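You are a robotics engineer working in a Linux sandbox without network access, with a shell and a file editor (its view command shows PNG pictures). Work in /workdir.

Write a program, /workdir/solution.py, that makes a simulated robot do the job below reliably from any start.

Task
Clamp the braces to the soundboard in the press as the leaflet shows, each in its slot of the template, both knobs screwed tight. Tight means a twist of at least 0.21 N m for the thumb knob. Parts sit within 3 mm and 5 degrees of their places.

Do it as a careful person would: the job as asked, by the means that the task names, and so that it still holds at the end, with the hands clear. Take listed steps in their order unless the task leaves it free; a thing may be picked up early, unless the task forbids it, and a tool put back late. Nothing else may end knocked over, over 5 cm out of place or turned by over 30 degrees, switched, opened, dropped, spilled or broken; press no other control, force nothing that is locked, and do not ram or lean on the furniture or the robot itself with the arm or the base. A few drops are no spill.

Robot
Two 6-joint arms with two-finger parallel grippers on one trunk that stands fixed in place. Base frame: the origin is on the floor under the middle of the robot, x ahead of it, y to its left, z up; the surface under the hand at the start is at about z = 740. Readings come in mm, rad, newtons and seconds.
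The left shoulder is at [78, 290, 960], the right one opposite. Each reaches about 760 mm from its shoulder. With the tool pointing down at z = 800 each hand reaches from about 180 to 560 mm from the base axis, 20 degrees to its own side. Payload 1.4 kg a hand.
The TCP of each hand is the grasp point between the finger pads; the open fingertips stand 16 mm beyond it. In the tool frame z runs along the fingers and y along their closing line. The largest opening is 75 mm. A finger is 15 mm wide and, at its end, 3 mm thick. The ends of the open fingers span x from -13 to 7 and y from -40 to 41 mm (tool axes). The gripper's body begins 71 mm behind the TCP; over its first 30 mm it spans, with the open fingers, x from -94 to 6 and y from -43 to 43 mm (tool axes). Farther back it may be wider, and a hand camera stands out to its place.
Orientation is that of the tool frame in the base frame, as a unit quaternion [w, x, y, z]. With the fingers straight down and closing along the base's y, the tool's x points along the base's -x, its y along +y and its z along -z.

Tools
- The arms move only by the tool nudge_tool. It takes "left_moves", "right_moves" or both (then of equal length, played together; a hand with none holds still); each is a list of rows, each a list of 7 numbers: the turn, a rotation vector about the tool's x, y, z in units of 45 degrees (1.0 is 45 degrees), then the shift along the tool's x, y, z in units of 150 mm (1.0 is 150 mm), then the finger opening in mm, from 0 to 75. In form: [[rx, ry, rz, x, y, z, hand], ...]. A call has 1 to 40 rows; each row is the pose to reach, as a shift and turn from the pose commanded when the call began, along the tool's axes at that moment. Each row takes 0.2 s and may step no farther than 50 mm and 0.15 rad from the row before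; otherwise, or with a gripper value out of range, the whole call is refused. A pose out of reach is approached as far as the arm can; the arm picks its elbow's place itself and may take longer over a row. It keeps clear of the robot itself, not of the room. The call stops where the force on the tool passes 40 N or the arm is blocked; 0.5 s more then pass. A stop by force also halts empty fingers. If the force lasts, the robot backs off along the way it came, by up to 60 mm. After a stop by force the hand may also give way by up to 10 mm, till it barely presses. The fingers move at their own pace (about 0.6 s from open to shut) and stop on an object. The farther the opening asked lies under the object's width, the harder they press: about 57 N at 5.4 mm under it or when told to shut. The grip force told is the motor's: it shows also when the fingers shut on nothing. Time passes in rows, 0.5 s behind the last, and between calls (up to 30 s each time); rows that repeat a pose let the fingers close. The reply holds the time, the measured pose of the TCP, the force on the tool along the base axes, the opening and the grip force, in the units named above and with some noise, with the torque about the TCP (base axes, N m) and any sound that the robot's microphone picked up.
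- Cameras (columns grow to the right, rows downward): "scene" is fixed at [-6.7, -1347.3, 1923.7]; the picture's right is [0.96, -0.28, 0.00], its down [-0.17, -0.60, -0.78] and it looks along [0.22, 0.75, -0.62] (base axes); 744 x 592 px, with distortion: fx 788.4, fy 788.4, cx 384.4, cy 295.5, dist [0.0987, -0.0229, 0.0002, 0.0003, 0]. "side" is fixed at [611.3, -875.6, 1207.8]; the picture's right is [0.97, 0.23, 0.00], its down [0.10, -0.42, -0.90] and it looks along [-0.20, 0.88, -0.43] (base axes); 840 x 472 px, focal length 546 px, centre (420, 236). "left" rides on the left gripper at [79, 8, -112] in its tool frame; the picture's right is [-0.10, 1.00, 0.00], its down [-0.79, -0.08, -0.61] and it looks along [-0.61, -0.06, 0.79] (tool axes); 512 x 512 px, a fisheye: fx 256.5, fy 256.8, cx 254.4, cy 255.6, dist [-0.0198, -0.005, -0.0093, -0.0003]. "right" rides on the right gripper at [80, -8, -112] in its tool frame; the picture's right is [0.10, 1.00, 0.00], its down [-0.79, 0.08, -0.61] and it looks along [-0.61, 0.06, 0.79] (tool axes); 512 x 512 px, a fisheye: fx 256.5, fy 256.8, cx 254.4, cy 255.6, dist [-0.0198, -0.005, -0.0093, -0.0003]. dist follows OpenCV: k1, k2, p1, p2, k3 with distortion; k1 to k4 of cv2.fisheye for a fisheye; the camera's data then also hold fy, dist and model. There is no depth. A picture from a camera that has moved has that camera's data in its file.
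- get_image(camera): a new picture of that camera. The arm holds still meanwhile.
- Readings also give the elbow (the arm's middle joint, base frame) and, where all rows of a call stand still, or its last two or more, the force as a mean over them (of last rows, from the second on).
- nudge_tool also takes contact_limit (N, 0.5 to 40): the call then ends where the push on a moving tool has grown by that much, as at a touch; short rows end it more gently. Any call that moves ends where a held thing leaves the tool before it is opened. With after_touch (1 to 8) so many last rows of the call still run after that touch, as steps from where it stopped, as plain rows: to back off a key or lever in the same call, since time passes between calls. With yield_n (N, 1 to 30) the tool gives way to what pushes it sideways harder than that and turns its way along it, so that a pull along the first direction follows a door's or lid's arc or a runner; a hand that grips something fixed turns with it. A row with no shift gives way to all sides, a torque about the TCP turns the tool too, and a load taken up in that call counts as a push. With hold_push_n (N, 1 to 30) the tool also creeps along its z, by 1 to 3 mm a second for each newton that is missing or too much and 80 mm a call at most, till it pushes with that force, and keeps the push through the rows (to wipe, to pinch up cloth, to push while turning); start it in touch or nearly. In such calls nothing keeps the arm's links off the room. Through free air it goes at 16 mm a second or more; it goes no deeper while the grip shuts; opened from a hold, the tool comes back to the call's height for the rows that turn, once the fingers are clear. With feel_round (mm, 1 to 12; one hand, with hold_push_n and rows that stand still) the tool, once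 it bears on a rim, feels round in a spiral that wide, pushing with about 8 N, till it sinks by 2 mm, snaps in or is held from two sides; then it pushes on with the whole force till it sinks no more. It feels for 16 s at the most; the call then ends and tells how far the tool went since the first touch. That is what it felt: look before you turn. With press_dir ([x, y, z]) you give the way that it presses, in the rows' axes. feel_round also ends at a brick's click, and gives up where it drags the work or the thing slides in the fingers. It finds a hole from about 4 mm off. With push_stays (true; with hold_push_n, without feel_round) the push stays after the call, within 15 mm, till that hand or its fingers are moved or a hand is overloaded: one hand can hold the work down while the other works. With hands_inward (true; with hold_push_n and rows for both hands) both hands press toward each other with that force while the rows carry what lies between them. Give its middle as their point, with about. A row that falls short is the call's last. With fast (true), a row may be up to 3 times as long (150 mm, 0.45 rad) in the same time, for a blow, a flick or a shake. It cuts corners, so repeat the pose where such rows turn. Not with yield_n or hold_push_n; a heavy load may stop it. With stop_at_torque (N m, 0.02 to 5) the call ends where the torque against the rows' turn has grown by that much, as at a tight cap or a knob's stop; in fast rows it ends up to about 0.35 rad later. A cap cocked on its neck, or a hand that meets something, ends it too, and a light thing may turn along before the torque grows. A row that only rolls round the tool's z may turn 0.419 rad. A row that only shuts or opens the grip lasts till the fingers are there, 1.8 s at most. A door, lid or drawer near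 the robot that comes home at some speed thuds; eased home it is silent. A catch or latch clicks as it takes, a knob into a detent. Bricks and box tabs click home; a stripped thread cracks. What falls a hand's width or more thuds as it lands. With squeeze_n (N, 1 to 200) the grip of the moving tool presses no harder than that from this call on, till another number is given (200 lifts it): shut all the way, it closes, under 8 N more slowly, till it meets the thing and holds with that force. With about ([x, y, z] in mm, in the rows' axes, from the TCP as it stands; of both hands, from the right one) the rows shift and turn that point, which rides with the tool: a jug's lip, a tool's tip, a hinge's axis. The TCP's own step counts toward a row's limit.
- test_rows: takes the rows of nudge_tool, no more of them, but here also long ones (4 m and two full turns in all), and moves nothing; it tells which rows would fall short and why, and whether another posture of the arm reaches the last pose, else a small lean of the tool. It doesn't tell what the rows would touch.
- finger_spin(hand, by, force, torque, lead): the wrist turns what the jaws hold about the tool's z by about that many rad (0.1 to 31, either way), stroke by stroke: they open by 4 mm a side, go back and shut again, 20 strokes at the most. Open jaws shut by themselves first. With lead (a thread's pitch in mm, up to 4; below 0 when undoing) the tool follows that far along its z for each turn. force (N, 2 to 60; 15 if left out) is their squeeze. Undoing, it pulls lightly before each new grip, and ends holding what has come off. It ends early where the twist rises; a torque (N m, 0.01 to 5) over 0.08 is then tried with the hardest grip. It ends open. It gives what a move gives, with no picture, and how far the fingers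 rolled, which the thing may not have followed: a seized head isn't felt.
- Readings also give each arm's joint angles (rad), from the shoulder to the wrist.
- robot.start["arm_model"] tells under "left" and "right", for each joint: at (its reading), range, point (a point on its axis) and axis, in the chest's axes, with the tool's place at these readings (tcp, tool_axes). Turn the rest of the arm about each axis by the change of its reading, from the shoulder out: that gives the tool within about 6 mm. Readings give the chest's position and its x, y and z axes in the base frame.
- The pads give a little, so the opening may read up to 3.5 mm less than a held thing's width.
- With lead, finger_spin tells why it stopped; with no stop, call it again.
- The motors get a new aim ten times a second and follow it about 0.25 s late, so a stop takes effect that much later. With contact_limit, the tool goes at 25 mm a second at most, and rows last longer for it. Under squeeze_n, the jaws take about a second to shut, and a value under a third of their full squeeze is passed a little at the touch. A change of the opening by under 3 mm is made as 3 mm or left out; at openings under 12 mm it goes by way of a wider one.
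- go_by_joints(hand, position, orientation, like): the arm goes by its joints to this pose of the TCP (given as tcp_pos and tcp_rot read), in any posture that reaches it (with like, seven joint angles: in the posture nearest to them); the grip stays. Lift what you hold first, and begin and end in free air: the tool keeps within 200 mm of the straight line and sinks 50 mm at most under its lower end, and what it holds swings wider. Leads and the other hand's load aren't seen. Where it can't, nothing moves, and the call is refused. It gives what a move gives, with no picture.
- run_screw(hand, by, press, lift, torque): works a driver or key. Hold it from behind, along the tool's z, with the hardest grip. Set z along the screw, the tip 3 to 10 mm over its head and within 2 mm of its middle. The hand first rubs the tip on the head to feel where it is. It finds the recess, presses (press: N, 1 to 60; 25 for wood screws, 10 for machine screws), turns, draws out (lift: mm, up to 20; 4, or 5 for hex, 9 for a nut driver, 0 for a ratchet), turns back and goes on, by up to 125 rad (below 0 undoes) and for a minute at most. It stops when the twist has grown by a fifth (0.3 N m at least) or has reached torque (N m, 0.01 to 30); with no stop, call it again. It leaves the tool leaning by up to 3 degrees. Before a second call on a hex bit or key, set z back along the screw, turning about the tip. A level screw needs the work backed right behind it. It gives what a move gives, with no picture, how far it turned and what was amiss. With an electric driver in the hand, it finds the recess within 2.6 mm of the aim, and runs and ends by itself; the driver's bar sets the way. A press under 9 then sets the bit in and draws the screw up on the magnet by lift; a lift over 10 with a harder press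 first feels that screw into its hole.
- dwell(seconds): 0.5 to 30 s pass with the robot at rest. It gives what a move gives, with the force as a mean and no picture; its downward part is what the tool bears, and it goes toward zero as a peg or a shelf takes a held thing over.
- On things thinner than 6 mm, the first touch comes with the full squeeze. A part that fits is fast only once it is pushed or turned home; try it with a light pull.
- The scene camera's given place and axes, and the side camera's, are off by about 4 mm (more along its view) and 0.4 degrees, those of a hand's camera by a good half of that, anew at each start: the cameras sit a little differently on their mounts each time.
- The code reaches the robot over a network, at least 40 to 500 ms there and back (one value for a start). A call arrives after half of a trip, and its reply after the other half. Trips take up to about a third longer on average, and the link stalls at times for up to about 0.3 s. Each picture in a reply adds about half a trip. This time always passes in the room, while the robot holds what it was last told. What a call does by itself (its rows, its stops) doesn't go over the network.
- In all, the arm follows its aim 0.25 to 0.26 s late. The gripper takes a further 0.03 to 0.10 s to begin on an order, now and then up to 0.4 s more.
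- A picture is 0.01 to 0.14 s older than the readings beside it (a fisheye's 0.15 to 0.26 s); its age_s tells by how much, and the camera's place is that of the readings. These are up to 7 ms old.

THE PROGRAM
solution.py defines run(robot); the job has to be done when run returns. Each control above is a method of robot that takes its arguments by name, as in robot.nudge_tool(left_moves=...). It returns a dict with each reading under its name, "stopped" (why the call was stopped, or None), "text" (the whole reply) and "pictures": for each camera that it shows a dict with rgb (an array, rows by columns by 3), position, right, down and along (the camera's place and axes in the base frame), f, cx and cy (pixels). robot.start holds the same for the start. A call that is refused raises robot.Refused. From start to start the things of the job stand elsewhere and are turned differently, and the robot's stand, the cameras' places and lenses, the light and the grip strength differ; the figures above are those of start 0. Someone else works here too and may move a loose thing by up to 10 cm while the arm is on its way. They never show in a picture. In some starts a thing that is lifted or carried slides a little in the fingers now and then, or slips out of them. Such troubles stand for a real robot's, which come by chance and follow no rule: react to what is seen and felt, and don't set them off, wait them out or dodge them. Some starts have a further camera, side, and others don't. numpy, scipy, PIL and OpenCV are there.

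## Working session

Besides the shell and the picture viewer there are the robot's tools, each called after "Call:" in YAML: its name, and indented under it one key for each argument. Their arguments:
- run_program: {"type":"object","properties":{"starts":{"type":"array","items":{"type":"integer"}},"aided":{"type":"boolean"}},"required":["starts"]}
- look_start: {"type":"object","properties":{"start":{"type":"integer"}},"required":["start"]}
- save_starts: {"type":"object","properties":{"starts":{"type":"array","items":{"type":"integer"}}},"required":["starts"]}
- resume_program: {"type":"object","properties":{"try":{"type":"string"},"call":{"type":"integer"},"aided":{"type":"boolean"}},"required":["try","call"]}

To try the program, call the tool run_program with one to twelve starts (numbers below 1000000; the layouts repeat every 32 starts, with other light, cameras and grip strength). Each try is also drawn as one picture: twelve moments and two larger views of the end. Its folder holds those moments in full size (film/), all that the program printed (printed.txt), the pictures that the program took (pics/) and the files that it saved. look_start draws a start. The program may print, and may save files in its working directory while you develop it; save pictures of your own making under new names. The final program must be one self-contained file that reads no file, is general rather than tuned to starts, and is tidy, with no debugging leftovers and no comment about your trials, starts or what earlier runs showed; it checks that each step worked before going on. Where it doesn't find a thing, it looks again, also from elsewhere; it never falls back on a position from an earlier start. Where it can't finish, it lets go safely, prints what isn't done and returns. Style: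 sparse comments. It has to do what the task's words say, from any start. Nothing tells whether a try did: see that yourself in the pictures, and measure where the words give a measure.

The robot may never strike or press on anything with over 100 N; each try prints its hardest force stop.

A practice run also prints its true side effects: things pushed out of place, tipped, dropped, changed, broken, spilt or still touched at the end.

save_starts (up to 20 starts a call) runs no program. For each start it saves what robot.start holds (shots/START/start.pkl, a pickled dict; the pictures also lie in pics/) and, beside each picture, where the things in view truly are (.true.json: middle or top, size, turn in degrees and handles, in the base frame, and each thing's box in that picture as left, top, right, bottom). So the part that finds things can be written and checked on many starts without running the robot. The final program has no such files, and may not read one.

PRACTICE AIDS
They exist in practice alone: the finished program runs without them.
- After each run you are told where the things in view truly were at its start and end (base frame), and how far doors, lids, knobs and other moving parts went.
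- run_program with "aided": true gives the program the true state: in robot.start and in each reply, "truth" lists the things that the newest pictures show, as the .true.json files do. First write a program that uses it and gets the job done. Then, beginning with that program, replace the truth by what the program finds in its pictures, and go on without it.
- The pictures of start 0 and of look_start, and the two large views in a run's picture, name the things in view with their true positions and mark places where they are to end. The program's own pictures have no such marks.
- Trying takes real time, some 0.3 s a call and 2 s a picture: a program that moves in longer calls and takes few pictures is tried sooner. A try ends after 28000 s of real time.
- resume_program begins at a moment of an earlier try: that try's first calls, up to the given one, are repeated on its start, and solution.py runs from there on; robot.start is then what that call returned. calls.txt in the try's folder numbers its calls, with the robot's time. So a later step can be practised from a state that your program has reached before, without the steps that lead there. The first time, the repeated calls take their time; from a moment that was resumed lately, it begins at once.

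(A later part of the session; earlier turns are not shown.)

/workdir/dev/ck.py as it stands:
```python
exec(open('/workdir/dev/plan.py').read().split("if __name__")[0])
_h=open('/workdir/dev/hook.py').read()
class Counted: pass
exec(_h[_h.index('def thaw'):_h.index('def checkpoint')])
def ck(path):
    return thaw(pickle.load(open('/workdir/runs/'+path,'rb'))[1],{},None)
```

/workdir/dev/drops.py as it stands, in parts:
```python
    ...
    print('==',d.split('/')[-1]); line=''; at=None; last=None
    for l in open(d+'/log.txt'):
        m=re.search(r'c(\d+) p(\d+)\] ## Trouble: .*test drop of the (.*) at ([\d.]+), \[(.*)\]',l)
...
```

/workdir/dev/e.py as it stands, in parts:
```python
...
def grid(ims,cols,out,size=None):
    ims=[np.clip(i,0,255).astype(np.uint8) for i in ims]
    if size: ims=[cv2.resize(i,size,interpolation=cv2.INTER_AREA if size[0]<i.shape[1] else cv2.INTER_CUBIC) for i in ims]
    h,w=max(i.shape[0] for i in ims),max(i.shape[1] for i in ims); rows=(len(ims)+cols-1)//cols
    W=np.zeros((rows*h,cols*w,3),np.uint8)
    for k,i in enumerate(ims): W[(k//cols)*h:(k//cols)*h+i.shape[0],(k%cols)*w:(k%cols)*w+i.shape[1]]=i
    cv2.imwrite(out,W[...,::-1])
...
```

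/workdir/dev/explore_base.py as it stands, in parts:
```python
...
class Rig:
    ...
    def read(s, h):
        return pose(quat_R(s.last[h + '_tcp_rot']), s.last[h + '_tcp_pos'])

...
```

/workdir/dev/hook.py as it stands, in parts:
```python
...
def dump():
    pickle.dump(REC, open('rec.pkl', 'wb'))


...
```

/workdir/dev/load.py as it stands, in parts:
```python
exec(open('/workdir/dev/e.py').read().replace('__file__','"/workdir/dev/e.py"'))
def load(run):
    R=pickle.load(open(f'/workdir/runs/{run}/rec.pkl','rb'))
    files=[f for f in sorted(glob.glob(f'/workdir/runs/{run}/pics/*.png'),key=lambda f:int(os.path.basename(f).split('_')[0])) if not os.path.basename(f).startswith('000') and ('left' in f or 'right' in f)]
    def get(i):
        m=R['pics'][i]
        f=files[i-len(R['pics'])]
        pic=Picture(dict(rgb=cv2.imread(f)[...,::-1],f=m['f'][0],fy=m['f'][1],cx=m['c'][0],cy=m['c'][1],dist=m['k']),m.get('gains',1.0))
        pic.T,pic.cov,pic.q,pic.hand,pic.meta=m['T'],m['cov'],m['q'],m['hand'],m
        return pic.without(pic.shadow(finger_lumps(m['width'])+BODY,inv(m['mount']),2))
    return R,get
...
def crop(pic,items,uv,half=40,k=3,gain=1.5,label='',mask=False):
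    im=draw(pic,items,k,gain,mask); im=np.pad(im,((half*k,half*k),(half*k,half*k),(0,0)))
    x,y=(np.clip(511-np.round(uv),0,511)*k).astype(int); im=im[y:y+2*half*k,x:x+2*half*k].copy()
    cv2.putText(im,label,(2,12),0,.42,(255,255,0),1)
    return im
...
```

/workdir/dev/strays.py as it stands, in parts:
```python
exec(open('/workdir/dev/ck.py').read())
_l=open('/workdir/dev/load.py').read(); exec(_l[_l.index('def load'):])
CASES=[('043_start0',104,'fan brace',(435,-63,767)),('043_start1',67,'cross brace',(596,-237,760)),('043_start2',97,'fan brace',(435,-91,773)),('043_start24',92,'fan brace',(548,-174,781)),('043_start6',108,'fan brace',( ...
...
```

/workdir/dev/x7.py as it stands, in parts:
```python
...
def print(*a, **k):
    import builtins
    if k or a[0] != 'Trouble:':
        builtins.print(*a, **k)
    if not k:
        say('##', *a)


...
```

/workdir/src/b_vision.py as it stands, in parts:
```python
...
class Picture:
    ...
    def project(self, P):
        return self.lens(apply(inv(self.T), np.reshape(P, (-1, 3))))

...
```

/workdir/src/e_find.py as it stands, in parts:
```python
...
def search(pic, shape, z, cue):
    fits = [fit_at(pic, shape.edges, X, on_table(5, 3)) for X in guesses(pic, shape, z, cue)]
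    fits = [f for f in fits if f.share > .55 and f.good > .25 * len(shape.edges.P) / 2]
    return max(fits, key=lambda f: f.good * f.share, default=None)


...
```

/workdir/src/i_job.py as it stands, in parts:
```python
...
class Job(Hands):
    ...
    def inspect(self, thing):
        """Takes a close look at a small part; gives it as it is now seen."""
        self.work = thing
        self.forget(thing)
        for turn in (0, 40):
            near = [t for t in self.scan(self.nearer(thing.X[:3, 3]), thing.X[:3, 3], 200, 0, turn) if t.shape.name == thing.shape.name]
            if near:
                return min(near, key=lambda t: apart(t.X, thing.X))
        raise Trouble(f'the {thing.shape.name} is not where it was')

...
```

Call:
run_program:
  starts: [3,5,9,10,12,13,14,16,17,19,22,25]
  aided: true

```text
start 3: the program ran to its end; ended at 2969 s after 1742 calls; force stops 0; side effects: none; picture: runs/044_start3/film.png
truly, at the start (base frame, mm): spruce soundboard middle [548.0, 189.0, 765.0], turned -176.0 degrees; orange template middle [460.0, -369.0, 767.0], turned 180.0 degrees; cross brace middle [393.0, -644.0, 748.0], turned -123.0 degrees; cross brace middle [307.0, -350.0, 748.0], turned 102.0 degrees; tail block middle [275.0, -480.0, 748.0], turned -100.0 degrees; fan brace middle [679.0, -385.0, 748.0], turned 24.0 degrees; fan brace middle [520.0, -441.0, 748.0], turned -7.0 degrees; fan brace middle [605.0, -583.0, 748.0], turned -141.0 degrees; clear caul middle [352.0, -107.0, 757.0], turned -89.0 degrees; thumb knob middle [315.0, 230.0, 748.0], turned 57.0 degrees; thumb knob middle [352.0, 366.0, 748.0], turned 32.0 degrees; template rest middle [445.0, -368.0, 752.0], turned -90.0 degrees; brace holder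 middle [454.0, -502.0, 743.0], turned -90.0 degrees; press base middle [535.0, -110.0, 774.0], turned -90.0 degrees; soundboard rest middle [533.0, 188.0, 752.0], turned -86.0 degrees
truly, at the end (base frame, mm): spruce soundboard middle [535.0, -110.0, 765.0], turned -90.0 degrees; orange template middle [536.0, -111.0, 770.0], turned -90.0 degrees; cross brace middle [535.0, -22.0, 774.0], turned 0.0 degrees; cross brace middle [592.0, -128.0, 778.0], turned 124.0 degrees; tail block middle [535.0, -210.0, 774.0], turned 0.0 degrees; fan brace middle [536.0, -156.0, 774.0], turned 90.0 degrees; fan brace middle [432.0, -399.0, 748.0], turned 152.0 degrees; fan brace middle [570.0, -155.0, 774.0], turned 97.0 degrees; clear caul middle [352.0, -107.0, 757.0], turned -89.0 degrees; thumb knob middle [315.0, 230.0, 748.0], turned 57.0 degrees; thumb knob middle [352.0, 366.0, 748.0], turned 32.0 degrees; brace holder middle [454.0, -502.0, 743.0], turned -90.0 degrees; template rest middle [445.0, -368.0, 752.0], turned -90.0 degrees
left: [] real 2158

start 5: the program ran to its end; ended at 3888 s after 1884 calls; force stops 0; side effects: none; picture: runs/044_start5/film.png
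truly, at the start (base frame, mm): spruce soundboard middle [540.0, 373.0, 765.0], turned 179.0 degrees; orange template middle [464.0, -202.0, 767.0], turned -180.0 degrees; cross brace middle [420.0, -296.0, 748.0], turned 6.0 degrees; cross brace middle [557.0, -489.0, 748.0], turned -129.0 degrees; tail block middle [712.0, -337.0, 748.0], turned 11.0 degrees; fan brace middle [650.0, -159.0, 748.0], turned -88.0 degrees; fan brace middle [549.0, -413.0, 743.0], turned 14.0 degrees; fan brace middle [392.0, -448.0, 748.0], turned 170.0 degrees; clear caul middle [358.0, 38.0, 757.0], turned -94.0 degrees; thumb knob middle [317.0, 381.0, 748.0], turned -120.0 degrees; thumb knob middle [345.0, 264.0, 748.0], turned 141.0 degrees; press base middle [535.0, 40.0, 774.0], turned -90.0 degrees; brace holder middle [454.0, -352.0, 743.0], turned -90.0 degrees; template rest middle [449.0, -201.0, 752.0], turned -90.0 degrees; soundboard rest middle [525.0, 373.0, 752.0], turned -91.0 degrees
truly, at the end (base frame, mm): spruce soundboard middle [535.0, 39.0, 765.0], turned -90.0 degrees; orange template middle [536.0, 39.0, 770.0], turned -90.0 degrees; cross brace middle [301.0, -230.0, 744.0], turned 179.0 degrees; cross brace middle [324.0, -250.0, 752.0], turned 80.0 degrees; tail block middle [582.0, -97.0, 772.0], turned -1.0 degrees; fan brace middle [569.0, -6.0, 774.0], turned -83.0 degrees; fan brace middle [535.0, -6.0, 774.0], turned 90.0 degrees; fan brace middle [501.0, -5.0, 774.0], turned 83.0 degrees; clear caul middle [358.0, 38.0, 757.0], turned -94.0 degrees; thumb knob middle [317.0, 381.0, 748.0], turned -120.0 degrees; thumb knob middle [345.0, 264.0, 748.0], turned 141.0 degrees; brace holder middle [454.0, -352.0, 743.0], turned -90.0 degrees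; soundboard rest middle [525.0, 373.0, 752.0], turned -91.0 degrees; template rest middle [449.0, -201.0, 752.0], turned -90.0 degrees
left: [] real 2499

start 9: the program ran to its end; ended at 3208 s after 1775 calls; force stops 0; side effects: none; picture: runs/044_start9/film.png
truly, at the start (base frame, mm): spruce soundboard middle [478.0, 330.0, 765.0], turned 176.0 degrees; orange template middle [460.0, -219.0, 767.0], turned 180.0 degrees; cross brace middle [308.0, -213.0, 748.0], turned -40.0 degrees; cross brace middle [509.0, -295.0, 748.0], turned -167.0 degrees; tail block middle [418.0, -481.0, 748.0], turned -163.0 degrees; fan brace middle [623.0, -160.0, 748.0], turned -37.0 degrees; fan brace middle [645.0, -456.0, 748.0], turned 174.0 degrees; fan brace middle [662.0, -342.0, 748.0], turned -114.0 degrees; clear caul middle [343.0, 25.0, 757.0], turned -88.0 degrees; thumb knob middle [517.0, 487.0, 748.0], turned 131.0 degrees; thumb knob middle [293.0, 242.0, 748.0], turned 99.0 degrees; soundboard rest middle [463.0, 331.0, 752.0], turned -94.0 degrees; brace holder middle [454.0, -352.0, 743.0], turned -90.0 degrees; template rest middle [445.0, -218.0, 752.0], turned -90.0 degrees
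truly, at the end (base frame, mm): spruce soundboard middle [535.0, 40.0, 765.0], turned -90.0 degrees; orange template middle [536.0, 40.0, 770.0], turned -90.0 degrees; cross brace middle [535.0, 50.0, 774.0], turned -180.0 degrees; cross brace middle [535.0, 128.0, 774.0], turned -180.0 degrees; tail block middle [536.0, -59.0, 774.0], turned 180.0 degrees; fan brace middle [593.0, -151.0, 743.0], turned 30.0 degrees; fan brace middle [569.0, -4.0, 774.0], turned 96.0 degrees; fan brace middle [637.0, -137.0, 743.0], turned -114.0 degrees; clear caul middle [343.0, 25.0, 757.0], turned -88.0 degrees; thumb knob middle [517.0, 487.0, 748.0], turned 131.0 degrees; thumb knob middle [293.0, 242.0, 748.0], turned 99.0 degrees; brace holder middle [454.0, -352.0, 743.0], turned -90.0 degrees; soundboard rest middle [464.0, 331.0, 752.0], turned -94.0 degrees; template rest middle [445.0, -218.0, 752.0], turned -90.0 degrees
left: [] real 2220

start 10: the program ran to its end; ended at 2758 s after 1420 calls; force stops 0; side effects: none; picture: runs/044_start10/film.png
truly, at the start (base frame, mm): spruce soundboard middle [362.0, 376.0, 765.0], turned -179.0 degrees; orange template middle [444.0, -159.0, 767.0], turned -179.0 degrees; cross brace middle [309.0, -428.0, 748.0], turned -77.0 degrees; cross brace middle [272.0, -201.0, 748.0], turned -97.0 degrees; tail block middle [632.0, -276.0, 748.0], turned 113.0 degrees; fan brace middle [398.0, -400.0, 748.0], turned -17.0 degrees; fan brace middle [534.0, -443.0, 748.0], turned -98.0 degrees; fan brace middle [591.0, -396.0, 748.0], turned 113.0 degrees; clear caul middle [311.0, 97.0, 757.0], turned -89.0 degrees; thumb knob middle [541.0, 569.0, 748.0], turned -124.0 degrees; thumb knob middle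 [442.0, 620.0, 748.0], turned -137.0 degrees; press base middle [485.0, 90.0, 774.0], turned -90.0 degrees; soundboard rest middle [347.0, 375.0, 752.0], turned -89.0 degrees; brace holder middle [404.0, -302.0, 743.0], turned -90.0 degrees; template rest middle [429.0, -159.0, 752.0], turned -89.0 degrees
truly, at the end (base frame, mm): spruce soundboard middle [485.0, 89.0, 765.0], turned -90.0 degrees; orange template middle [486.0, 90.0, 770.0], turned -90.0 degrees; cross brace middle [485.0, 179.0, 774.0], turned -180.0 degrees; cross brace middle [380.0, 60.0, 744.0], turned -87.0 degrees; tail block middle [486.0, -10.0, 774.0], turned -179.0 degrees; fan brace middle [520.0, 46.0, 774.0], turned -83.0 degrees; fan brace middle [600.0, -123.0, 743.0], turned -86.0 degrees; fan brace middle [559.0, -124.0, 743.0], turned 102.0 degrees; clear caul middle [311.0, 97.0, 757.0], turned -89.0 degrees; thumb knob middle [541.0, 569.0, 748.0], turned -124.0 degrees; thumb knob middle [442.0, 620.0, 748.0], turned -137.0 degrees; soundboard rest middle [347.0, 375.0, 752.0], turned -89.0 degrees; brace holder middle [404.0, -302.0, 743.0], turned -90.0 degrees; template rest middle [429.0, -159.0, 752.0], turned -89.0 degrees
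left: [] real 1823

start 12: the program ran to its end; ended at 1438 s after 775 calls; force stops 0; side effects: none; picture: runs/044_start12/film.png
truly, at the start (base frame, mm): spruce soundboard middle [395.0, 212.0, 765.0], turned 179.0 degrees; orange template middle [410.0, -319.0, 767.0], turned 180.0 degrees; cross brace middle [287.0, -243.0, 748.0], turned -5.0 degrees; cross brace middle [707.0, -438.0, 748.0], turned 103.0 degrees; tail block middle [509.0, -562.0, 748.0], turned -68.0 degrees; fan brace middle [416.0, -530.0, 748.0], turned 152.0 degrees; fan brace middle [261.0, -361.0, 748.0], turned -104.0 degrees; fan brace middle [561.0, -409.0, 748.0], turned -24.0 degrees; clear caul middle [314.0, -55.0, 757.0], turned -93.0 degrees; thumb knob middle [477.0, 412.0, 748.0], turned 31.0 degrees; thumb knob middle [543.0, 199.0, 748.0], turned 21.0 degrees; template rest middle [395.0, -318.0, 752.0], turned -90.0 degrees; brace holder middle [404.0, -452.0, 743.0], turned -90.0 degrees; soundboard rest middle [380.0, 212.0, 752.0], turned -91.0 degrees; press base middle [485.0, -60.0, 774.0], turned -90.0 degrees
truly, at the end (base frame, mm): spruce soundboard middle [485.0, -60.0, 765.0], turned -90.0 degrees; orange template middle [485.0, -61.0, 770.0], turned -90.0 degrees; cross brace middle [405.0, -264.0, 744.0], turned 0.0 degrees; cross brace middle [547.0, -254.0, 744.0], turned 163.0 degrees; tail block middle [484.0, -160.0, 774.0], turned 180.0 degrees; fan brace middle [519.0, -106.0, 774.0], turned 97.0 degrees; fan brace middle [369.0, -204.0, 743.0], turned 83.0 degrees; fan brace middle [435.0, -261.0, 752.0], turned 85.0 degrees; clear caul middle [315.0, -55.0, 757.0], turned -94.0 degrees; thumb knob middle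 [477.0, 412.0, 748.0], turned 31.0 degrees; thumb knob middle [543.0, 199.0, 748.0], turned 21.0 degrees; brace holder middle [404.0, -452.0, 743.0], turned -90.0 degrees; template rest middle [395.0, -318.0, 752.0], turned -90.0 degrees; soundboard rest middle [378.0, 211.0, 752.0], turned -91.0 degrees
left: [] real 1033

start 13: the program ran to its end; ended at 3570 s after 2085 calls; force stops 0; side effects: none; picture: runs/044_start13/film.png
truly, at the start (base frame, mm): spruce soundboard middle [505.0, 266.0, 765.0], turned -178.0 degrees; orange template middle [510.0, -269.0, 767.0], turned 180.0 degrees; cross brace middle [652.0, -300.0, 748.0], turned 81.0 degrees; cross brace middle [481.0, -533.0, 748.0], turned -37.0 degrees; tail block middle [355.0, -488.0, 748.0], turned -89.0 degrees; fan brace middle [715.0, -429.0, 748.0], turned -100.0 degrees; fan brace middle [517.0, -423.0, 752.0], turned 0.0 degrees; fan brace middle [712.0, -261.0, 748.0], turned -42.0 degrees; clear caul middle [389.0, -31.0, 757.0], turned -90.0 degrees; thumb knob middle [651.0, 396.0, 748.0], turned 118.0 degrees; thumb knob middle [534.0, 376.0, 748.0], turned 45.0 degrees; soundboard rest middle [490.0, 265.0, 752.0], turned -88.0 degrees; brace holder middle [504.0, -402.0, 743.0], turned -90.0 degrees; template rest middle [495.0, -268.0, 752.0], turned -90.0 degrees
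truly, at the end (base frame, mm): spruce soundboard middle [586.0, -10.0, 765.0], turned -90.0 degrees; orange template middle [585.0, -10.0, 770.0], turned -90.0 degrees; cross brace middle [585.0, 0.0, 774.0], turned 180.0 degrees; cross brace middle [584.0, 79.0, 774.0], turned 0.0 degrees; tail block middle [447.0, -298.0, 752.0], turned 75.0 degrees; fan brace middle [469.0, -285.0, 751.0], turned -96.0 degrees; fan brace middle [508.0, -236.0, 743.0], turned -9.0 degrees; fan brace middle [619.0, -55.0, 774.0], turned -83.0 degrees; clear caul middle [389.0, -31.0, 757.0], turned -89.0 degrees; thumb knob middle [651.0, 396.0, 748.0], turned 118.0 degrees; thumb knob middle [534.0, 376.0, 748.0], turned 45.0 degrees; brace holder middle [504.0, -402.0, 743.0], turned -90.0 degrees; template rest middle [495.0, -268.0, 752.0], turned -90.0 degrees; soundboard rest middle [490.0, 265.0, 752.0], turned -88.0 degrees
left: [] real 2479

start 14: the program ran to its end; ended at 2251 s after 1369 calls; force stops 0; side effects: none; picture: runs/044_start14/film.png
truly, at the start (base frame, mm): spruce soundboard middle [438.0, 317.0, 765.0], turned -178.0 degrees; orange template middle [467.0, -208.0, 767.0], turned 177.0 degrees; cross brace middle [293.0, -211.0, 748.0], turned -73.0 degrees; cross brace middle [294.0, -466.0, 748.0], turned 90.0 degrees; tail block middle [646.0, -404.0, 748.0], turned -39.0 degrees; fan brace middle [479.0, -548.0, 748.0], turned -60.0 degrees; fan brace middle [699.0, -333.0, 748.0], turned -162.0 degrees; fan brace middle [391.0, -441.0, 748.0], turned -177.0 degrees; clear caul middle [326.0, 41.0, 757.0], turned -90.0 degrees; thumb knob middle [553.0, 434.0, 748.0], turned -162.0 degrees; thumb knob middle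 [618.0, 501.0, 748.0], turned 32.0 degrees; template rest middle [452.0, -206.0, 752.0], turned -93.0 degrees; brace holder middle [454.0, -352.0, 743.0], turned -90.0 degrees; press base middle [535.0, 40.0, 774.0], turned -90.0 degrees; soundboard rest middle [423.0, 316.0, 752.0], turned -88.0 degrees
truly, at the end (base frame, mm): spruce soundboard middle [535.0, 41.0, 765.0], turned -90.0 degrees; orange template middle [535.0, 40.0, 770.0], turned -90.0 degrees; cross brace middle [405.0, -239.0, 749.0], turned -135.0 degrees; cross brace middle [534.0, 128.0, 774.0], turned 0.0 degrees; tail block middle [534.0, -59.0, 774.0], turned -1.0 degrees; fan brace middle [569.0, -5.0, 774.0], turned -83.0 degrees; fan brace middle [500.0, -5.0, 774.0], turned 83.0 degrees; fan brace middle [535.0, -5.0, 774.0], turned -90.0 degrees; clear caul middle [326.0, 41.0, 757.0], turned -90.0 degrees; thumb knob middle [553.0, 434.0, 748.0], turned -162.0 degrees; thumb knob middle [618.0, 501.0, 748.0], turned 32.0 degrees; soundboard rest middle [424.0, 316.0, 752.0], turned -88.0 degrees; brace holder middle [454.0, -352.0, 743.0], turned -90.0 degrees; template rest middle [451.0, -204.0, 752.0], turned -94.0 degrees
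left: [] real 1639

start 16: the program ran to its end; ended at 3311 s after 1922 calls; force stops 0; side effects: none; picture: runs/044_start16/film.png
truly, at the start (base frame, mm): spruce soundboard middle [522.0, 282.0, 765.0], turned 174.0 degrees; orange template middle [440.0, -278.0, 767.0], turned 177.0 degrees; cross brace middle [459.0, -562.0, 748.0], turned 20.0 degrees; cross brace middle [515.0, -216.0, 748.0], turned 179.0 degrees; tail block middle [646.0, -497.0, 748.0], turned 115.0 degrees; fan brace middle [456.0, -495.0, 748.0], turned -173.0 degrees; fan brace middle [749.0, -224.0, 748.0], turned 61.0 degrees; fan brace middle [368.0, -482.0, 748.0], turned 51.0 degrees; clear caul middle [337.0, -6.0, 757.0], turned -91.0 degrees; thumb knob middle [542.0, 431.0, 748.0], turned 0.0 degrees; thumb knob middle [384.0, 475.0, 748.0], turned 61.0 degrees; brace holder middle [454.0, -402.0, 743.0], turned -90.0 degrees; soundboard rest middle [507.0, 283.0, 752.0], turned -96.0 degrees; template rest middle [425.0, -277.0, 752.0], turned -93.0 degrees
truly, at the end (base frame, mm): spruce soundboard middle [535.0, -11.0, 765.0], turned -90.0 degrees; orange template middle [536.0, -10.0, 770.0], turned -90.0 degrees; cross brace middle [651.0, -91.0, 744.0], turned 83.0 degrees; cross brace middle [535.0, 78.0, 774.0], turned 0.0 degrees; tail block middle [536.0, -109.0, 774.0], turned -180.0 degrees; fan brace middle [535.0, -54.0, 774.0], turned -90.0 degrees; fan brace middle [581.0, -43.0, 777.0], turned -83.0 degrees; fan brace middle [569.0, -55.0, 774.0], turned 97.0 degrees; clear caul middle [337.0, -6.0, 757.0], turned -91.0 degrees; thumb knob middle [542.0, 431.0, 748.0], turned 0.0 degrees; thumb knob middle [384.0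, 475.0, 748.0], turned 61.0 degrees; brace holder middle [454.0, -402.0, 743.0], turned -90.0 degrees; template rest middle [425.0, -277.0, 752.0], turned -93.0 degrees; soundboard rest middle [508.0, 283.0, 752.0], turned -96.0 degrees
left: [] real 2546

start 17: the program ran to its end; ended at 3714 s after 2197 calls; force stops 0; side effects: none; picture: runs/044_start17/film.png
truly, at the start (base frame, mm): spruce soundboard middle [485.0, 300.0, 765.0], turned 173.0 degrees; orange template middle [517.0, -271.0, 767.0], turned 176.0 degrees; cross brace middle [410.0, -379.0, 752.0], turned -3.0 degrees; cross brace middle [533.0, -202.0, 748.0], turned -10.0 degrees; tail block middle [342.0, -301.0, 748.0], turned -84.0 degrees; fan brace middle [734.0, -400.0, 748.0], turned 70.0 degrees; fan brace middle [653.0, -524.0, 748.0], turned 11.0 degrees; fan brace middle [426.0, -538.0, 748.0], turned -53.0 degrees; clear caul middle [401.0, -16.0, 757.0], turned -93.0 degrees; thumb knob middle [676.0, 473.0, 748.0], turned -9.0 degrees; thumb knob middle [513.0, 489.0, 748.0], turned 3.0 degrees; soundboard rest middle [470.0, 302.0, 752.0], turned -97.0 degrees; brace holder middle [502.0, -405.0, 743.0], turned -93.0 degrees; press base middle [585.0, -10.0, 774.0], turned -90.0 degrees; template rest middle [502.0, -270.0, 752.0], turned -94.0 degrees
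truly, at the end (base frame, mm): spruce soundboard middle [586.0, -10.0, 765.0], turned -90.0 degrees; orange template middle [585.0, -10.0, 770.0], turned -90.0 degrees; cross brace middle [539.0, -24.0, 781.0], turned -13.0 degrees; cross brace middle [585.0, 78.0, 774.0], turned 0.0 degrees; tail block middle [585.0, -110.0, 774.0], turned 0.0 degrees; fan brace middle [619.0, -55.0, 774.0], turned 97.0 degrees; fan brace middle [472.0, -239.0, 743.0], turned 8.0 degrees; fan brace middle [540.0, -310.0, 743.0], turned -32.0 degrees; clear caul middle [401.0, -16.0, 757.0], turned -93.0 degrees; thumb knob middle [676.0, 473.0, 748.0], turned -9.0 degrees; thumb knob middle [513.0, 489.0, 748.0], turned 3.0 degrees; brace holder middle [502.0, -404.0, 743.0], turned -93.0 degrees; soundboard rest middle [471.0, 302.0, 752.0], turned -97.0 degrees; template rest middle [502.0, -270.0, 752.0], turned -94.0 degrees
left: [] real 2673

start 19: the program ran to its end; ended at 3302 s after 1878 calls; force stops 0; side effects: none; picture: runs/044_start19/film.png
truly, at the start (base frame, mm): spruce soundboard middle [418.0, 219.0, 765.0], turned 179.0 degrees; orange template middle [449.0, -311.0, 767.0], turned 179.0 degrees; cross brace middle [414.0, -568.0, 748.0], turned 97.0 degrees; cross brace middle [332.0, -526.0, 748.0], turned -155.0 degrees; tail block middle [593.0, -280.0, 748.0], turned -98.0 degrees; fan brace middle [578.0, -555.0, 748.0], turned -46.0 degrees; fan brace middle [499.0, -582.0, 748.0], turned -86.0 degrees; fan brace middle [612.0, -375.0, 748.0], turned 169.0 degrees; clear caul middle [341.0, -57.0, 757.0], turned -92.0 degrees; thumb knob middle [356.0, 142.0, 748.0], turned 128.0 degrees; thumb knob middle [410.0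, 408.0, 748.0], turned -104.0 degrees; template rest middle [434.0, -311.0, 752.0], turned -91.0 degrees; soundboard rest middle [403.0, 219.0, 752.0], turned -91.0 degrees; press base middle [535.0, -60.0, 774.0], turned -90.0 degrees; brace holder middle [454.0, -452.0, 743.0], turned -90.0 degrees
truly, at the end (base frame, mm): spruce soundboard middle [535.0, -60.0, 765.0], turned -90.0 degrees; orange template middle [535.0, -60.0, 770.0], turned -90.0 degrees; cross brace middle [614.0, -90.0, 776.0], turned 156.0 degrees; cross brace middle [534.0, 29.0, 774.0], turned 0.0 degrees; tail block middle [556.0, -183.0, 779.0], turned -13.0 degrees; fan brace middle [534.0, -104.0, 774.0], turned -90.0 degrees; fan brace middle [500.0, -105.0, 774.0], turned -97.0 degrees; fan brace middle [568.0, -104.0, 774.0], turned -84.0 degrees; clear caul middle [341.0, -57.0, 757.0], turned -92.0 degrees; thumb knob middle [356.0, 142.0, 748.0], turned 128.0 degrees; thumb knob middle [410.0, 408.0, 748.0], turned -104.0 degrees; brace holder middle [454.0, -452.0, 743.0], turned -90.0 degrees; template rest middle [437.0, -308.0, 752.0], turned -91.0 degrees; soundboard rest middle [403.0, 219.0, 752.0], turned -91.0 degrees
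left: [] real 2424

start 22: the program ran to its end; ended at 2103 s after 1284 calls; force stops 0; side effects: none; picture: runs/044_start22/film.png
truly, at the start (base frame, mm): spruce soundboard middle [469.0, 363.0, 765.0], turned -177.0 degrees; orange template middle [469.0, -213.0, 767.0], turned 180.0 degrees; cross brace middle [360.0, -331.0, 752.0], turned 0.0 degrees; cross brace middle [310.0, -481.0, 748.0], turned -128.0 degrees; tail block middle [286.0, -163.0, 748.0], turned -173.0 degrees; fan brace middle [478.0, -298.0, 748.0], turned -170.0 degrees; fan brace middle [483.0, -463.0, 748.0], turned 29.0 degrees; fan brace middle [705.0, -389.0, 748.0], turned 52.0 degrees; clear caul middle [367.0, 46.0, 757.0], turned -88.0 degrees; thumb knob middle [391.0, 519.0, 748.0], turned -140.0 degrees; thumb knob middle [701.0, 283.0, 748.0], turned -120.0 degrees; press base middle [535.0, 40.0, 774.0], turned -90.0 degrees; brace holder middle [454.0, -352.0, 743.0], turned -90.0 degrees; soundboard rest middle [454.0, 362.0, 752.0], turned -87.0 degrees; template rest middle [454.0, -213.0, 752.0], turned -90.0 degrees
truly, at the end (base frame, mm): spruce soundboard middle [535.0, 39.0, 765.0], turned -90.0 degrees; orange template middle [535.0, 40.0, 770.0], turned -90.0 degrees; cross brace middle [535.0, 129.0, 774.0], turned 180.0 degrees; cross brace middle [534.0, 50.0, 774.0], turned 180.0 degrees; tail block middle [534.0, -59.0, 774.0], turned -180.0 degrees; fan brace middle [478.0, -236.0, 743.0], turned 6.0 degrees; fan brace middle [568.0, -5.0, 774.0], turned 96.0 degrees; fan brace middle [535.0, -5.0, 774.0], turned 90.0 degrees; clear caul middle [367.0, 46.0, 757.0], turned -88.0 degrees; thumb knob middle [391.0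, 519.0, 748.0], turned -140.0 degrees; thumb knob middle [701.0, 283.0, 748.0], turned -120.0 degrees; soundboard rest middle [454.0, 362.0, 752.0], turned -87.0 degrees; brace holder middle [454.0, -354.0, 743.0], turned -89.0 degrees; template rest middle [454.0, -213.0, 752.0], turned -90.0 degrees
left: [] real 1545

start 25: the program ran to its end; ended at 2994 s after 1993 calls; force stops 0; side effects: none; picture: runs/044_start25/film.png
truly, at the start (base frame, mm): spruce soundboard middle [401.0, 191.0, 765.0], turned 170.0 degrees; orange template middle [460.0, -369.0, 767.0], turned 180.0 degrees; cross brace middle [307.0, -328.0, 748.0], turned 149.0 degrees; cross brace middle [668.0, -577.0, 748.0], turned 80.0 degrees; tail block middle [474.0, -575.0, 748.0], turned 136.0 degrees; fan brace middle [425.0, -644.0, 748.0], turned 49.0 degrees; fan brace middle [637.0, -337.0, 748.0], turned 77.0 degrees; fan brace middle [388.0, -450.0, 748.0], turned 11.0 degrees; clear caul middle [374.0, -119.0, 757.0], turned -91.0 degrees; thumb knob middle [284.0, -118.0, 748.0], turned 97.0 degrees; thumb knob middle [574.0, 346.0, 748.0], turned -125.0 degrees; soundboard rest middle [386.0, 193.0, 752.0], turned -100.0 degrees; template rest middle [445.0, -368.0, 752.0], turned -90.0 degrees; press base middle [535.0, -110.0, 774.0], turned -90.0 degrees; brace holder middle [454.0, -502.0, 743.0], turned -90.0 degrees
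truly, at the end (base frame, mm): spruce soundboard middle [534.0, -110.0, 765.0], turned -90.0 degrees; orange template middle [535.0, -111.0, 770.0], turned -90.0 degrees; cross brace middle [393.0, -377.0, 752.0], turned 76.0 degrees; cross brace middle [535.0, -22.0, 774.0], turned 180.0 degrees; tail block middle [535.0, -211.0, 777.0], turned -178.0 degrees; fan brace middle [534.0, -155.0, 774.0], turned -90.0 degrees; fan brace middle [569.0, -155.0, 774.0], turned 97.0 degrees; fan brace middle [549.0, -239.0, 786.0], turned 61.0 degrees; clear caul middle [374.0, -119.0, 757.0], turned -91.0 degrees; thumb knob middle [284.0, -118.0, 748.0], turned 97.0 degrees; thumb knob middle [574.0, 346.0, 748.0], turned -125.0 degrees; brace holder middle [454.0, -502.0, 743.0], turned -90.0 degrees; template rest middle [445.0, -368.0, 752.0], turned -90.0 degrees; soundboard rest middle [386.0, 193.0, 752.0], turned -100.0 degrees
left: [] real 2303
```

```bash
cd /workdir && python3 dev/drops.py 044 | sed 's/ is not where it was/ moved/g; s/cross brace/cross/g; s/fan brace/fan/g; s/tail block/tail/g; s/DROP //g' | cut -c1-420
```

```text
== 044_start10
   [c120 p35 cross 0.61 z799 [c140 p39 cross 0.47 z829 -> [380, 60, 744] t90 d75] OK
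   !cross cannot be reached+++++ !GAVE UP cross
   [c314 p97 fan b 0.38 z797 -> [591, -396, 748] t0 d83] [c343 p105 fan b 0.70 z797 -> [591, -396, 748] t0 d80] OK
   [c408 p122 fan b 0.72 z798 -> [590, -123, 748] t0 d281] !fan moved !no fan is to be seen+ !fan moved !no fan is to be seen !GAVE UP fan
   !no fan is to be seen !fan moved !no fan is to be seen+++ !GAVE UP fan
   [c1282 p516 tail  0.48 z798 -> [619, -196, 748] t0 d89] [c1310 p524 tail  0.58 z797 -> [585, -119, 753] t18 d85] !tail moved OK
== 044_start12
   !held thing left tool OK
   [c154 p44 cross 0.60 z794 -> [405, -264, 744] t90 d109] [c182 p52 cross 0.80 z802 -> [540, -262, 744] t90 d265] !cross moved+++ !GAVE UP cross
   !cross moved+++++ !GAVE UP cross
   [c384 p120 fan b 0.96 z796 [c404 p124 fan b 0.78 z829 -> [347, -248, 743] t90 d189] OK
   [c470 p145 fan b 0.65 z796 -> [553, -260, 752] t90 d169] [c519 p163 fan b 0.51 z795 -> [369, -204, 743] t90 d57] !fan cannot be reached+++ !GAVE UP fan
   !fan cannot be reached++++ [c687 p225 fan b 0.57 z803 !GAVE UP fan
   [c706 p228 tail  0.42 z797 [c729 p232 tail  0.53 z798 -> [470, -577, 748] t90 d163] OK
== 044_start13
   !held thing left tool OK
   [c181 p47 cross 0.82 z796 [c202 p51 cross 0.85 z806 OK
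   [c305 p72 cross 0.57 z801 -> [489, -217, 744] t90 d186] [c343 p86 cross 0.48 z795 -> [467, -222, 744] t90 d17] !cross moved+ stood OK
   [c503 p132 fan b 0.81 z801 -> [715, -429, 748] t0 d204] [c533 p140 fan b 0.50 z795 -> [640, -280, 743] t90 d171] OK
   [c620 p162 fan b 0.49 z793 -> [639, -200, 743] t90 d87] [c645 p170 fan b 0.46 z794 -> [508, -236, 743] t90 d130] !no fan is to be seen+++ !GAVE UP fan
   !no fan is to be seen+++++ !GAVE UP fan
   [c1642 p621 tail  0.64 z800 -> [530, -334, 748] t0 d242] [c1672 p629 tail  0.45 z797 -> [447, -298, 752] t87 d91] !no tail is to be seen+++ !GAVE UP tail
== 044_start14
   [c139 p40 cross 0.40 z795 [c159 p44 cross 0.67 z799 -> [412, -228, 751] t90 d118] OK
   !no cross is to be seen+++++ !GAVE UP cross
   [c833 p337 fan b 0.37 z799 [c851 p341 fan b 0.58 z807 -> [453, -286, 743] t90 d71] OK
   [c924 p360 fan b 0.43 z797 -> [588, -367, 750] t90 d120] [c951 p369 fan b 0.36 z797 -> [413, -277, 743] t90 d40] !fingers missed fan !fan moved stood OK
   [c1148 p417 fan b 0.97 z796 [c1167 p421 fan b 0.67 z800 -> [295, -184, 743] t90 d123] stood OK
   [c1295 p446 tail  0.72 z797 -> [611, -208, 748] t0 d197] [c1322 p454 tail  0.49 z794 -> [587, -187, 748] t90 d27] OK
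== 044_start16
   [c127 p37 cross 0.37 z796 -> [453, -205, 748] t0 d65] [c151 p45 cross 1.00 z794 -> [281, -196, 748] t0 d172] OK
   [c213 p62 cross 0.39 z798 -> [544, -406, 755] t0 d173] [c241 p70 cross 0.84 z803 -> [558, -90, 778] t90 d313] !cross moved !no cross is to be seen++ !GAVE UP cross
   [c617 p236 fan b 0.84 z798 -> [456, -495, 748] t0 d80] [c645 p244 fan b 0.91 z800 -> [324, -506, 743] t90 d140] !fan is not at its place !fan moved OK
   [c983 p331 fan b 0.40 z800 [c1007 p335 fan b 0.85 z800 -> [326, -227, 743] t90 d201] stood OK
   !no fan is to be seen+++++ !GAVE UP fan
   [c1685 p620 tail  0.37 z798 -> [688, -507, 748] t180 d41] [c1716 p630 tail  0.51 z796 -> [289, -252, 748] t90 d477] !tail does not go in OK
== 044_start17
   [c145 p38 cross 0.94 z800 -> [370, -225, 748] t0 d166] [c175 p46 cross 0.88 z798 -> [533, -202, 748] t0 d172] OK
   !no cross is to be seen !cross moved !no cross is to be seen+++ !GAVE UP cross
   [c829 p331 fan b 0.44 z799 -> [528, -417, 750] t90 d176] [c856 p339 fan b 0.55 z795 -> [653, -524, 748] t0 d126] OK
   [c914 p356 fan b 0.79 z796 -> [528, -417, 750] t90 d166] [c972 p380 fan b 0.36 z804 -> [540, -310, 743] t90 d122] !no fan is to be seen+++ !GAVE UP fan
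   !no fan is to be seen+++++ !GAVE UP fan
   [c1964 p831 tail  0.95 z799 [c1985 p835 tail  0.94 z821 -> [393, -235, 748] t90 d155] !tail does not go in OK
== 044_start19
   [c133 p39 cross 0.59 z795 -> [414, -568, 748] t0 d88] [c158 p47 cross 0.86 z799 -> [553, -341, 744] t90 d266] stood OK
   !no cross is to be seen+ !cross moved !no cross is to be seen++ !GAVE UP cross
   [c828 p335 fan b 0.85 z798 -> [578, -555, 748] t0 d78] [c853 p343 fan b 0.58 z798 -> [522, -389, 748] t0 d98] !fan is not at its place OK
   [c1062 p395 fan b 0.44 z799 -> [602, -397, 748] t0 d160] [c1090 p403 fan b 0.68 z797 -> [599, -245, 743] t90 d152] stood OK
   [c1215 p429 fan b 0.83 z793 -> [454, -526, 743] t90 d317] [c1246 p438 fan b 0.89 z795 -> [337, -315, 743] t90 d245] stood OK
   [c1365 p465 tail  0.95 z794 -> [556, -183, 779] t23 d104] !no tail is to be seen++++ !GAVE UP tail
== 044_start22
   [c140 p41 cross 0.49 z796 [c161 p45 cross 0.51 z806 -> [360, -331, 752] t0 d52] OK
   [c252 p64 cross 0.74 z796 [c270 p68 cross 0.42 z804 -> [342, -305, 747] t56 d20] !fingers missed cross OK
   [c393 p102 fan b 0.78 z800 -> [478, -298, 748] t0 d169] [c419 p110 fan b 0.40 z797 -> [478, -236, 743] t90 d63] OK
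   [c539 p144 fan b 0.42 z799 -> [688, -281, 748] t0 d115] [c564 p152 fan b 0.57 z791 -> [658, -172, 748] t0 d114] OK
   !no fan is to be seen+++++ !GAVE UP fan
   !fingers missed tail [c1213 p436 tail  0.77 z798 [c1235 p440 tail  0.96 z823 -> [319, -260, 748] t90 d254] OK
== 044_start25
   !held thing left tool OK
   [c144 p41 cross 0.84 z798 [c165 p45 cross 0.42 z831 -> [524, -306, 748] t0 d224] OK
   [c249 p71 cross 0.94 z797 [c268 p75 cross 0.80 z830 -> [393, -377, 752] t90 d247] !no cross is to be seen+++ !GAVE UP cross
   [c660 p251 fan b 0.84 z798 -> [425, -644, 748] t0 d195] [c717 p274 fan b 0.81 z798 -> [582, -311, 748] t0 d370] OK
   [c777 p291 fan b 0.37 z790 -> [580, -311, 748] t0 d5] [c807 p299 fan b 0.57 z802 -> [588, -304, 760] t23 d11] !fan moved+ OK
   !no fan is to be seen+++++ !GAVE UP fan
   [c1480 p590 tail  1.00 z798 -> [535, -211, 777] t42 d370] !no tail is to be seen++++ !GAVE UP tail
== 044_start3
   [c166 p51 cross 0.46 z796 -> [423, -304, 748] t0 d132] [c206 p59 cross 0.76 z795 -> [553, -140, 778] t90 d216] OK
   !no cross is to be seen+++++ !GAVE UP cross
   [c852 p346 fan b 0.67 z797 -> [605, -583, 748] t0 d153] [c879 p354 fan b 0.42 z795 -> [629, -465, 748] t0 d133] !fan is not at its place OK
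   [c1080 p402 fan b 0.36 z793 -> [582, -364, 743] t90 d97] [c1109 p411 fan b 0.63 z794 -> [582, -364, 743] t90 d53] stood OK
   [c1231 p450 fan b 0.42 z797 [c1250 p454 fan b 0.37 z806 -> [421, -401, 748] t95 d32] !no fan is to be seen+++ !GAVE UP fan
   [c1643 p630 tail  0.52 z799 -> [386, -449, 752] t85 d121] !tail moved [c1691 p646 tail  0.94 z803 -> [302, -289, 748] t90 d188] OK
== 044_start5
   [c135 p39 cross 0.61 z795 -> [288, -230, 744] t90 d144] [c192 p61 cross 0.88 z796 -> [288, -231, 744] t90 d369] !cross moved+++ !GAVE UP cross
   !no cross is to be seen+++++ !GAVE UP cross
   [c904 p352 fan b 0.66 z798 -> [549, -413, 743] t90 d176] [c930 p360 fan b 0.46 z796 -> [643, -136, 748] t0 d33] OK
   [c999 p379 fan b 0.38 z798 -> [581, -209, 748] t0 d31] [c1023 p387 fan b 0.90 z797 -> [549, -413, 743] t90 d198] !fan moved stood OK
   [c1223 p424 fan b 0.57 z798 [c1242 p428 fan b 0.35 z802 -> [300, -147, 743] t90 d166] stood OK
   [c1371 p455 tail  0.96 z794 -> [582, -97, 772] t0 d281] !no tail is to be seen++++ !GAVE UP tail
== 044_start9
   [c129 p38 cross 0.71 z796 [c149 p42 cross 0.72 z806 -> [397, -349, 755] t180 d135] OK
   [c245 p64 cross 0.46 z796 [c264 p68 cross 0.47 z799 -> [332, -437, 744] t90 d223] stood OK
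   [c379 p93 fan b 0.50 z794 -> [589, -144, 743] t90 d31] [c407 p101 fan b 0.82 z794 -> [645, -456, 748] t0 d112] OK
   !fan moved !no fan is to be seen++++ !GAVE UP fan
   !no fan is to be seen+++++ !GAVE UP fan
   [c1618 p631 tail  0.98 z799 -> [558, -137, 751] t40 d379] !tail moved [c1726 p677 tail  0.52 z798 -> [551, -146, 748] t180 d9] OK
```

```bash
cd /workdir && cat > dev/st.py <<'EOF'
exec(open('/workdir/dev/ck.py').read())
_l=open('/workdir/dev/load.py').read(); exec(_l[_l.index('def load'):])
import re,ast
def cases(runs):
    out=[]
    for d in sorted(sum([glob.glob(f'/workdir/runs/{r}_start*') for r in runs],[])):
        run=d.split('/')[-1]; R=pickle.load(open(d+'/rec.pkl','rb')); L=open(d+'/log.txt').read().split('\n'); done=0; seen=[]
        for k,l in enumerate(L):
            done+='] done ' in l
            m=re.search(r"c(\d+) p(\d+)\] STRAY '(.*)' (\[.*?\]) (\[.*\]) TRUTH",l)
            if m:
                p=int(m[2]); name=m[3]; point=np.array(ast.literal_eval(m[4]))
                def tr(i): return [t for t in R['pics'][i]['truth'] or [] if t['name']==name]
                T={tuple(np.round(t['centre'])):t for i in range(p-2,min(p+2,len(R['pics']))) for t in tr(i) if not (abs(t['centre'][2]-774)<1 and t['tilt']<3)}
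                out.append(dict(run=run,p=p,name=name,point=point,found=ast.literal_eval(m[5]),truth=list(T.values()),done=done,call=int(m[1])))
    return out
EOF
cat > /tmp/t.py <<'EOF'
exec(open('/workdir/dev/st.py').read())
C=cases(['044']); seen=set()
for c in C:
    odd=[t for t in c['truth'] if not (t['tilt']<2 and abs(t['centre'][2]-748)<1) and (c['run'],tuple(np.round(np.array(t['centre'])/4))) not in seen]
    for t in odd:
        seen.add((c['run'],tuple(np.round(np.array(t['centre'])/4))))
        P=np.array(t['centre']); hit=[f for f in c['found'] if np.linalg.norm(np.array(f[1])-P)<14]
        print(c['run'][9:],c['p'],c['name'][:3],P.round().astype(int),round(t['tilt']),'d',round(np.linalg.norm(P[:2]-c['point'][:2])),'HIT' if hit else '--',hit[0][1][2] if hit else '',end=' | ')
print(len(C))
EOF
python3 /tmp/t.py | fold -w 200
```

```text
10 39 cro [435   1 778] 90 d 58 HIT 778 | 10 39 cro [380  60 744] 90 d 82 --  | 10 528 tai [ 585 -119  753] 18 d 97 --  | 12 48 cro [ 405 -264  744] 90 d 96 --  | 12 56 cro [514  27 778] 90 d 75 --  |
 12 56 cro [ 540 -262  744] 90 d 347 --  | 12 77 cro [ 543 -256  744] 90 d 132 --  | 12 124 fan [ 517 -183  774] 82 d 65 --  | 12 124 fan [ 347 -248  743] 90 d 224 --  | 12 149 fan [ 553 -260  752] 90
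 d 72 --  | 12 167 fan [ 369 -204  743] 90 d 130 HIT 744 | 12 225 fan [ 435 -261  752] 90 d 73 --  | 12 232 tai [ 567 -430  752] 96 d 86 --  | 12 232 tai [ 470 -577  748] 90 d 246 --  | 13 51 cro [ 48
0 -245  751] 95 d 130 HIT 755 | 13 51 cro [ 475 -304  753] 171 d 151 --  | 13 76 cro [ 489 -217  744] 90 d 64 HIT 745 | 13 76 cro [584  79 774] 180 d 363 --  | 13 90 cro [ 467 -222  744] 90 d 127 HIT 
748 | 13 111 cro [ 469 -218  744] 90 d 8 HIT 747 | 13 136 fan [ 639 -200  743] 90 d 120 --  | 13 144 fan [ 640 -280  743] 90 d 130 --  | 13 166 fan [ 479 -289  754] 169 d 44 --  | 13 174 fan [ 508 -23
6  743] 90 d 55 HIT 748 | 13 633 tai [ 447 -298  752] 87 d 171 --  | 14 44 cro [ 418 -111  744] 90 d 83 HIT 748 | 14 44 cro [ 412 -228  751] 90 d 194 --  | 14 341 fan [ 496 -344  750] 90 d 120 HIT 752
 | 14 341 fan [ 453 -286  743] 90 d 109 --  | 14 364 fan [ 588 -367  750] 90 d 126 --  | 14 373 fan [ 413 -277  743] 90 d 42 --  | 14 381 fan [ 413 -278  743] 90 d 3 HIT 747 | 14 381 fan [ 362 -282  7
48] 90 d 49 --  | 14 381 fan [ 418 -278  743] 90 d 7 HIT 747 | 14 395 fan [ 294 -187  743] 90 d 152 --  | 14 421 fan [ 318 -252  743] 90 d 7 HIT 744 | 14 425 fan [ 295 -184  743] 90 d 71 --  | 14 458 
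tai [ 587 -187  748] 90 d 119 HIT 751 | 16 66 cro [ 544 -406  755] 0 d 131 --  | 16 74 cro [558 -90 778] 90 d 107 --  | 16 240 fan [ 586 -189  764] 32 d 148 --  | 16 248 fan [ 584 -159  767] 90 d 114 
HIT 769 | 16 248 fan [ 589 -200  761] 25 d 155 --  | 16 248 fan [ 324 -506  743] 90 d 521 --  | 16 248 fan [ 587 -201  761] 29 d 156 --  | 16 284 fan [563 -53 781] 0 d 7 --  | 16 284 fan [ 590 -202  7
61] 24 d 156 --  | 16 335 fan [ 413 -406  750] 90 d 143 HIT 747 | 16 335 fan [580 -43 777] 90 d 258 --  | 16 335 fan [ 326 -227  743] 90 d 143 --  | 16 624 tai [ 688 -507  748] 180 d 209 --  | 16 634 
tai [ 486 -414  755] 90 d 85 HIT 758 | 16 634 tai [ 289 -252  748] 90 d 286 --  | 16 665 tai [ 451 -222  748] 90 d 6 HIT 750 | 17 50 cro [540 -24 781] 0 d 108 --  | 17 335 fan [ 528 -417  750] 90 d 13
6 --  | 17 360 fan [ 472 -239  743] 90 d 74 --  | 17 384 fan [ 540 -310  743] 90 d 123 HIT 745 | 17 835 tai [ 525 -136  772] 90 d 60 HIT 773 | 17 835 tai [ 393 -235  748] 90 d 222 --  | 17 872 tai [ 5
55 -203  748] 90 d 15 --  | 19 43 cro [ 553 -341  744] 90 d 163 HIT 747 | 19 51 cro [ 580 -103  781] 0 d 146 --  | 19 339 fan [ 599 -245  743] 90 d 152 --  | 19 381 fan [ 565 -102  781] 0 d 9 HIT 781 
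| 19 407 fan [ 590 -245  750] 90 d 107 HIT 751 | 19 407 fan [ 321 -534  743] 90 d 458 --  | 19 433 fan [ 454 -526  743] 90 d 114 HIT 746 | 19 442 fan [ 337 -315  743] 90 d 36 HIT 744 | 19 469 tai [ 55
6 -183  779] 23 d 27 --  | 22 45 cro [ 360 -331  752] 0 d 76 HIT 754 | 22 45 cro [ 355 -382  755] 0 d 126 HIT 757 | 22 45 cro [ 358 -390  751] 90 d 134 HIT 757 | 22 49 cro [ 329 -218  744] 90 d 43 -- 
 | 22 68 cro [ 362 -319  751] 90 d 130 HIT 753 | 22 68 cro [ 342 -305  747] 56 d 139 --  | 22 114 fan [ 478 -236  743] 90 d 103 --  | 22 440 tai [453 -44 774] 86 d 80 HIT 775 | 22 440 tai [ 319 -260  
748] 90 d 289 --  | 25 45 cro [507 -87 778] 90 d 93 HIT 778 | 25 75 cro [ 531 -175  781] 0 d 82 HIT 781 | 25 75 cro [ 393 -377  752] 90 d 317 --  | 25 255 fan [ 547 -239  787] 10 d 98 --  | 25 303 fan
 [ 588 -304  760] 23 d 168 --  | 25 594 tai [ 535 -211  777] 42 d 11 --  | 3 55 cro [ 446 -264  772] 0 d 104 HIT 773 | 3 63 cro [ 553 -140  778] 90 d 119 --  | 3 350 fan [ 575 -303  743] 90 d 88 --  |
 3 385 fan [ 560 -151  781] 0 d 16 --  | 3 406 fan [ 582 -364  743] 90 d 81 --  | 3 415 fan [ 422 -324  743] 90 d 62 --  | 3 454 fan [ 455 -386  750] 101 d 133 HIT 753 | 3 454 fan [ 421 -401  748] 95 
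d 109 --  | 3 634 tai [ 386 -449  752] 85 d 129 --  | 3 646 tai [ 302 -289  748] 90 d 183 --  | 5 43 cro [ 288 -230  744] 90 d 64 HIT 744 | 5 65 cro [ 436 -224  751] 92 d 49 --  | 5 65 cro [ 300 -182 
 749] 90 d 95 --  | 5 72 cro [ 301 -246  752] 89 d 63 --  | 5 79 cro [ 301 -245  752] 88 d 9 HIT 754 | 5 86 cro [ 304 -247  752] 89 d 12 --  | 5 356 fan [ 549 -413  743] 90 d 299 --  | 5 391 fan [604 
-90 767] 90 d 110 HIT 767 | 5 391 fan [ 308 -437  743] 90 d 482 --  | 5 401 fan [ 296 -251  753] 90 d 5 --  | 5 401 fan [ 288 -255  749] 87 d 8 HIT 756 | 5 428 fan [ 327 -306  749] 98 d 88 HIT 750 | 5
 428 fan [ 316 -349  750] 90 d 46 --  | 5 432 fan [ 300 -147  743] 90 d 248 --  | 5 459 tai [582 -97 772] 0 d 61 --  | 9 42 cro [ 458 -225  756] 180 d 83 HIT 756 | 9 42 cro [ 397 -349  755] 180 d 201 
--  | 9 68 cro [536 128 774] 180 d 328 --  | 9 68 cro [ 329 -288  749] 86 d 136 --  | 9 72 cro [ 332 -437  744] 90 d 276 --  | 9 97 fan [ 589 -144  743] 90 d 99 --  | 9 105 fan [ 623 -118  772] 0 d 13
5 HIT 771 | 9 105 fan [ 636 -137  743] 90 d 158 --  | 9 635 tai [ 558 -137  751] 40 d 86 --  | 9 681 tai [ 551 -146  748] 180 d 92 HIT 747 | 157
```

```bash
cd /workdir && cat >> dev/st.py <<'EOF'
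def targets(runs):
    seen=set(); out=[]; cache={}
    for c in cases(runs):
        R=cache.setdefault(c['run'],None) or pickle.load(open(f"/workdir/runs/{c['run']}/rec.pkl",'rb')); cache[c['run']]=R
        for t in R['pics'][c['p']]['truth'] or []:
            P=np.array(t['centre']); key=(c['run'],tuple(np.round(P/6)))
            if t['name']==c['name'] and not (t['tilt']<2 and abs(P[2]-748)<1) and not (abs(P[2]-774)<1 and t['tilt']%180<3) and key not in seen and np.linalg.norm(P[:2]-c['point'][:2])<175:
                seen.add(key); out.append(dict(c,P=P,tilt=t['tilt'],hit=any(np.linalg.norm(np.array(f[1])-P)<14 for f in c['found'])))
    return out
EOF
cat > /tmp/t.py <<'EOF'
exec(open('/workdir/dev/st.py').read())
T=targets(['044']); pickle.dump(T,open('/tmp/T.pkl','wb')); print(len(T),sum(t['hit'] for t in T))
ims=[]; L={}
for t in [t for t in T if not t['hit'] and t['P'][2]>749][:20]:
    R,get=L.setdefault(t['run'],load(t['run']))
    for i in (t['p']-2,t['p']-1):
        pic=get(i); ims.append(crop(pic,[],pic.project(t['P'])[0],48,2,1.5,f"{t['run'][9:]} {i} {t['name'][:3]} z{t['P'][2]:.0f} t{t['tilt']:.0f}"))
grid(ims,8,'/tmp/v.png')
EOF
python3 /tmp/t.py
```

```text
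91 44
```

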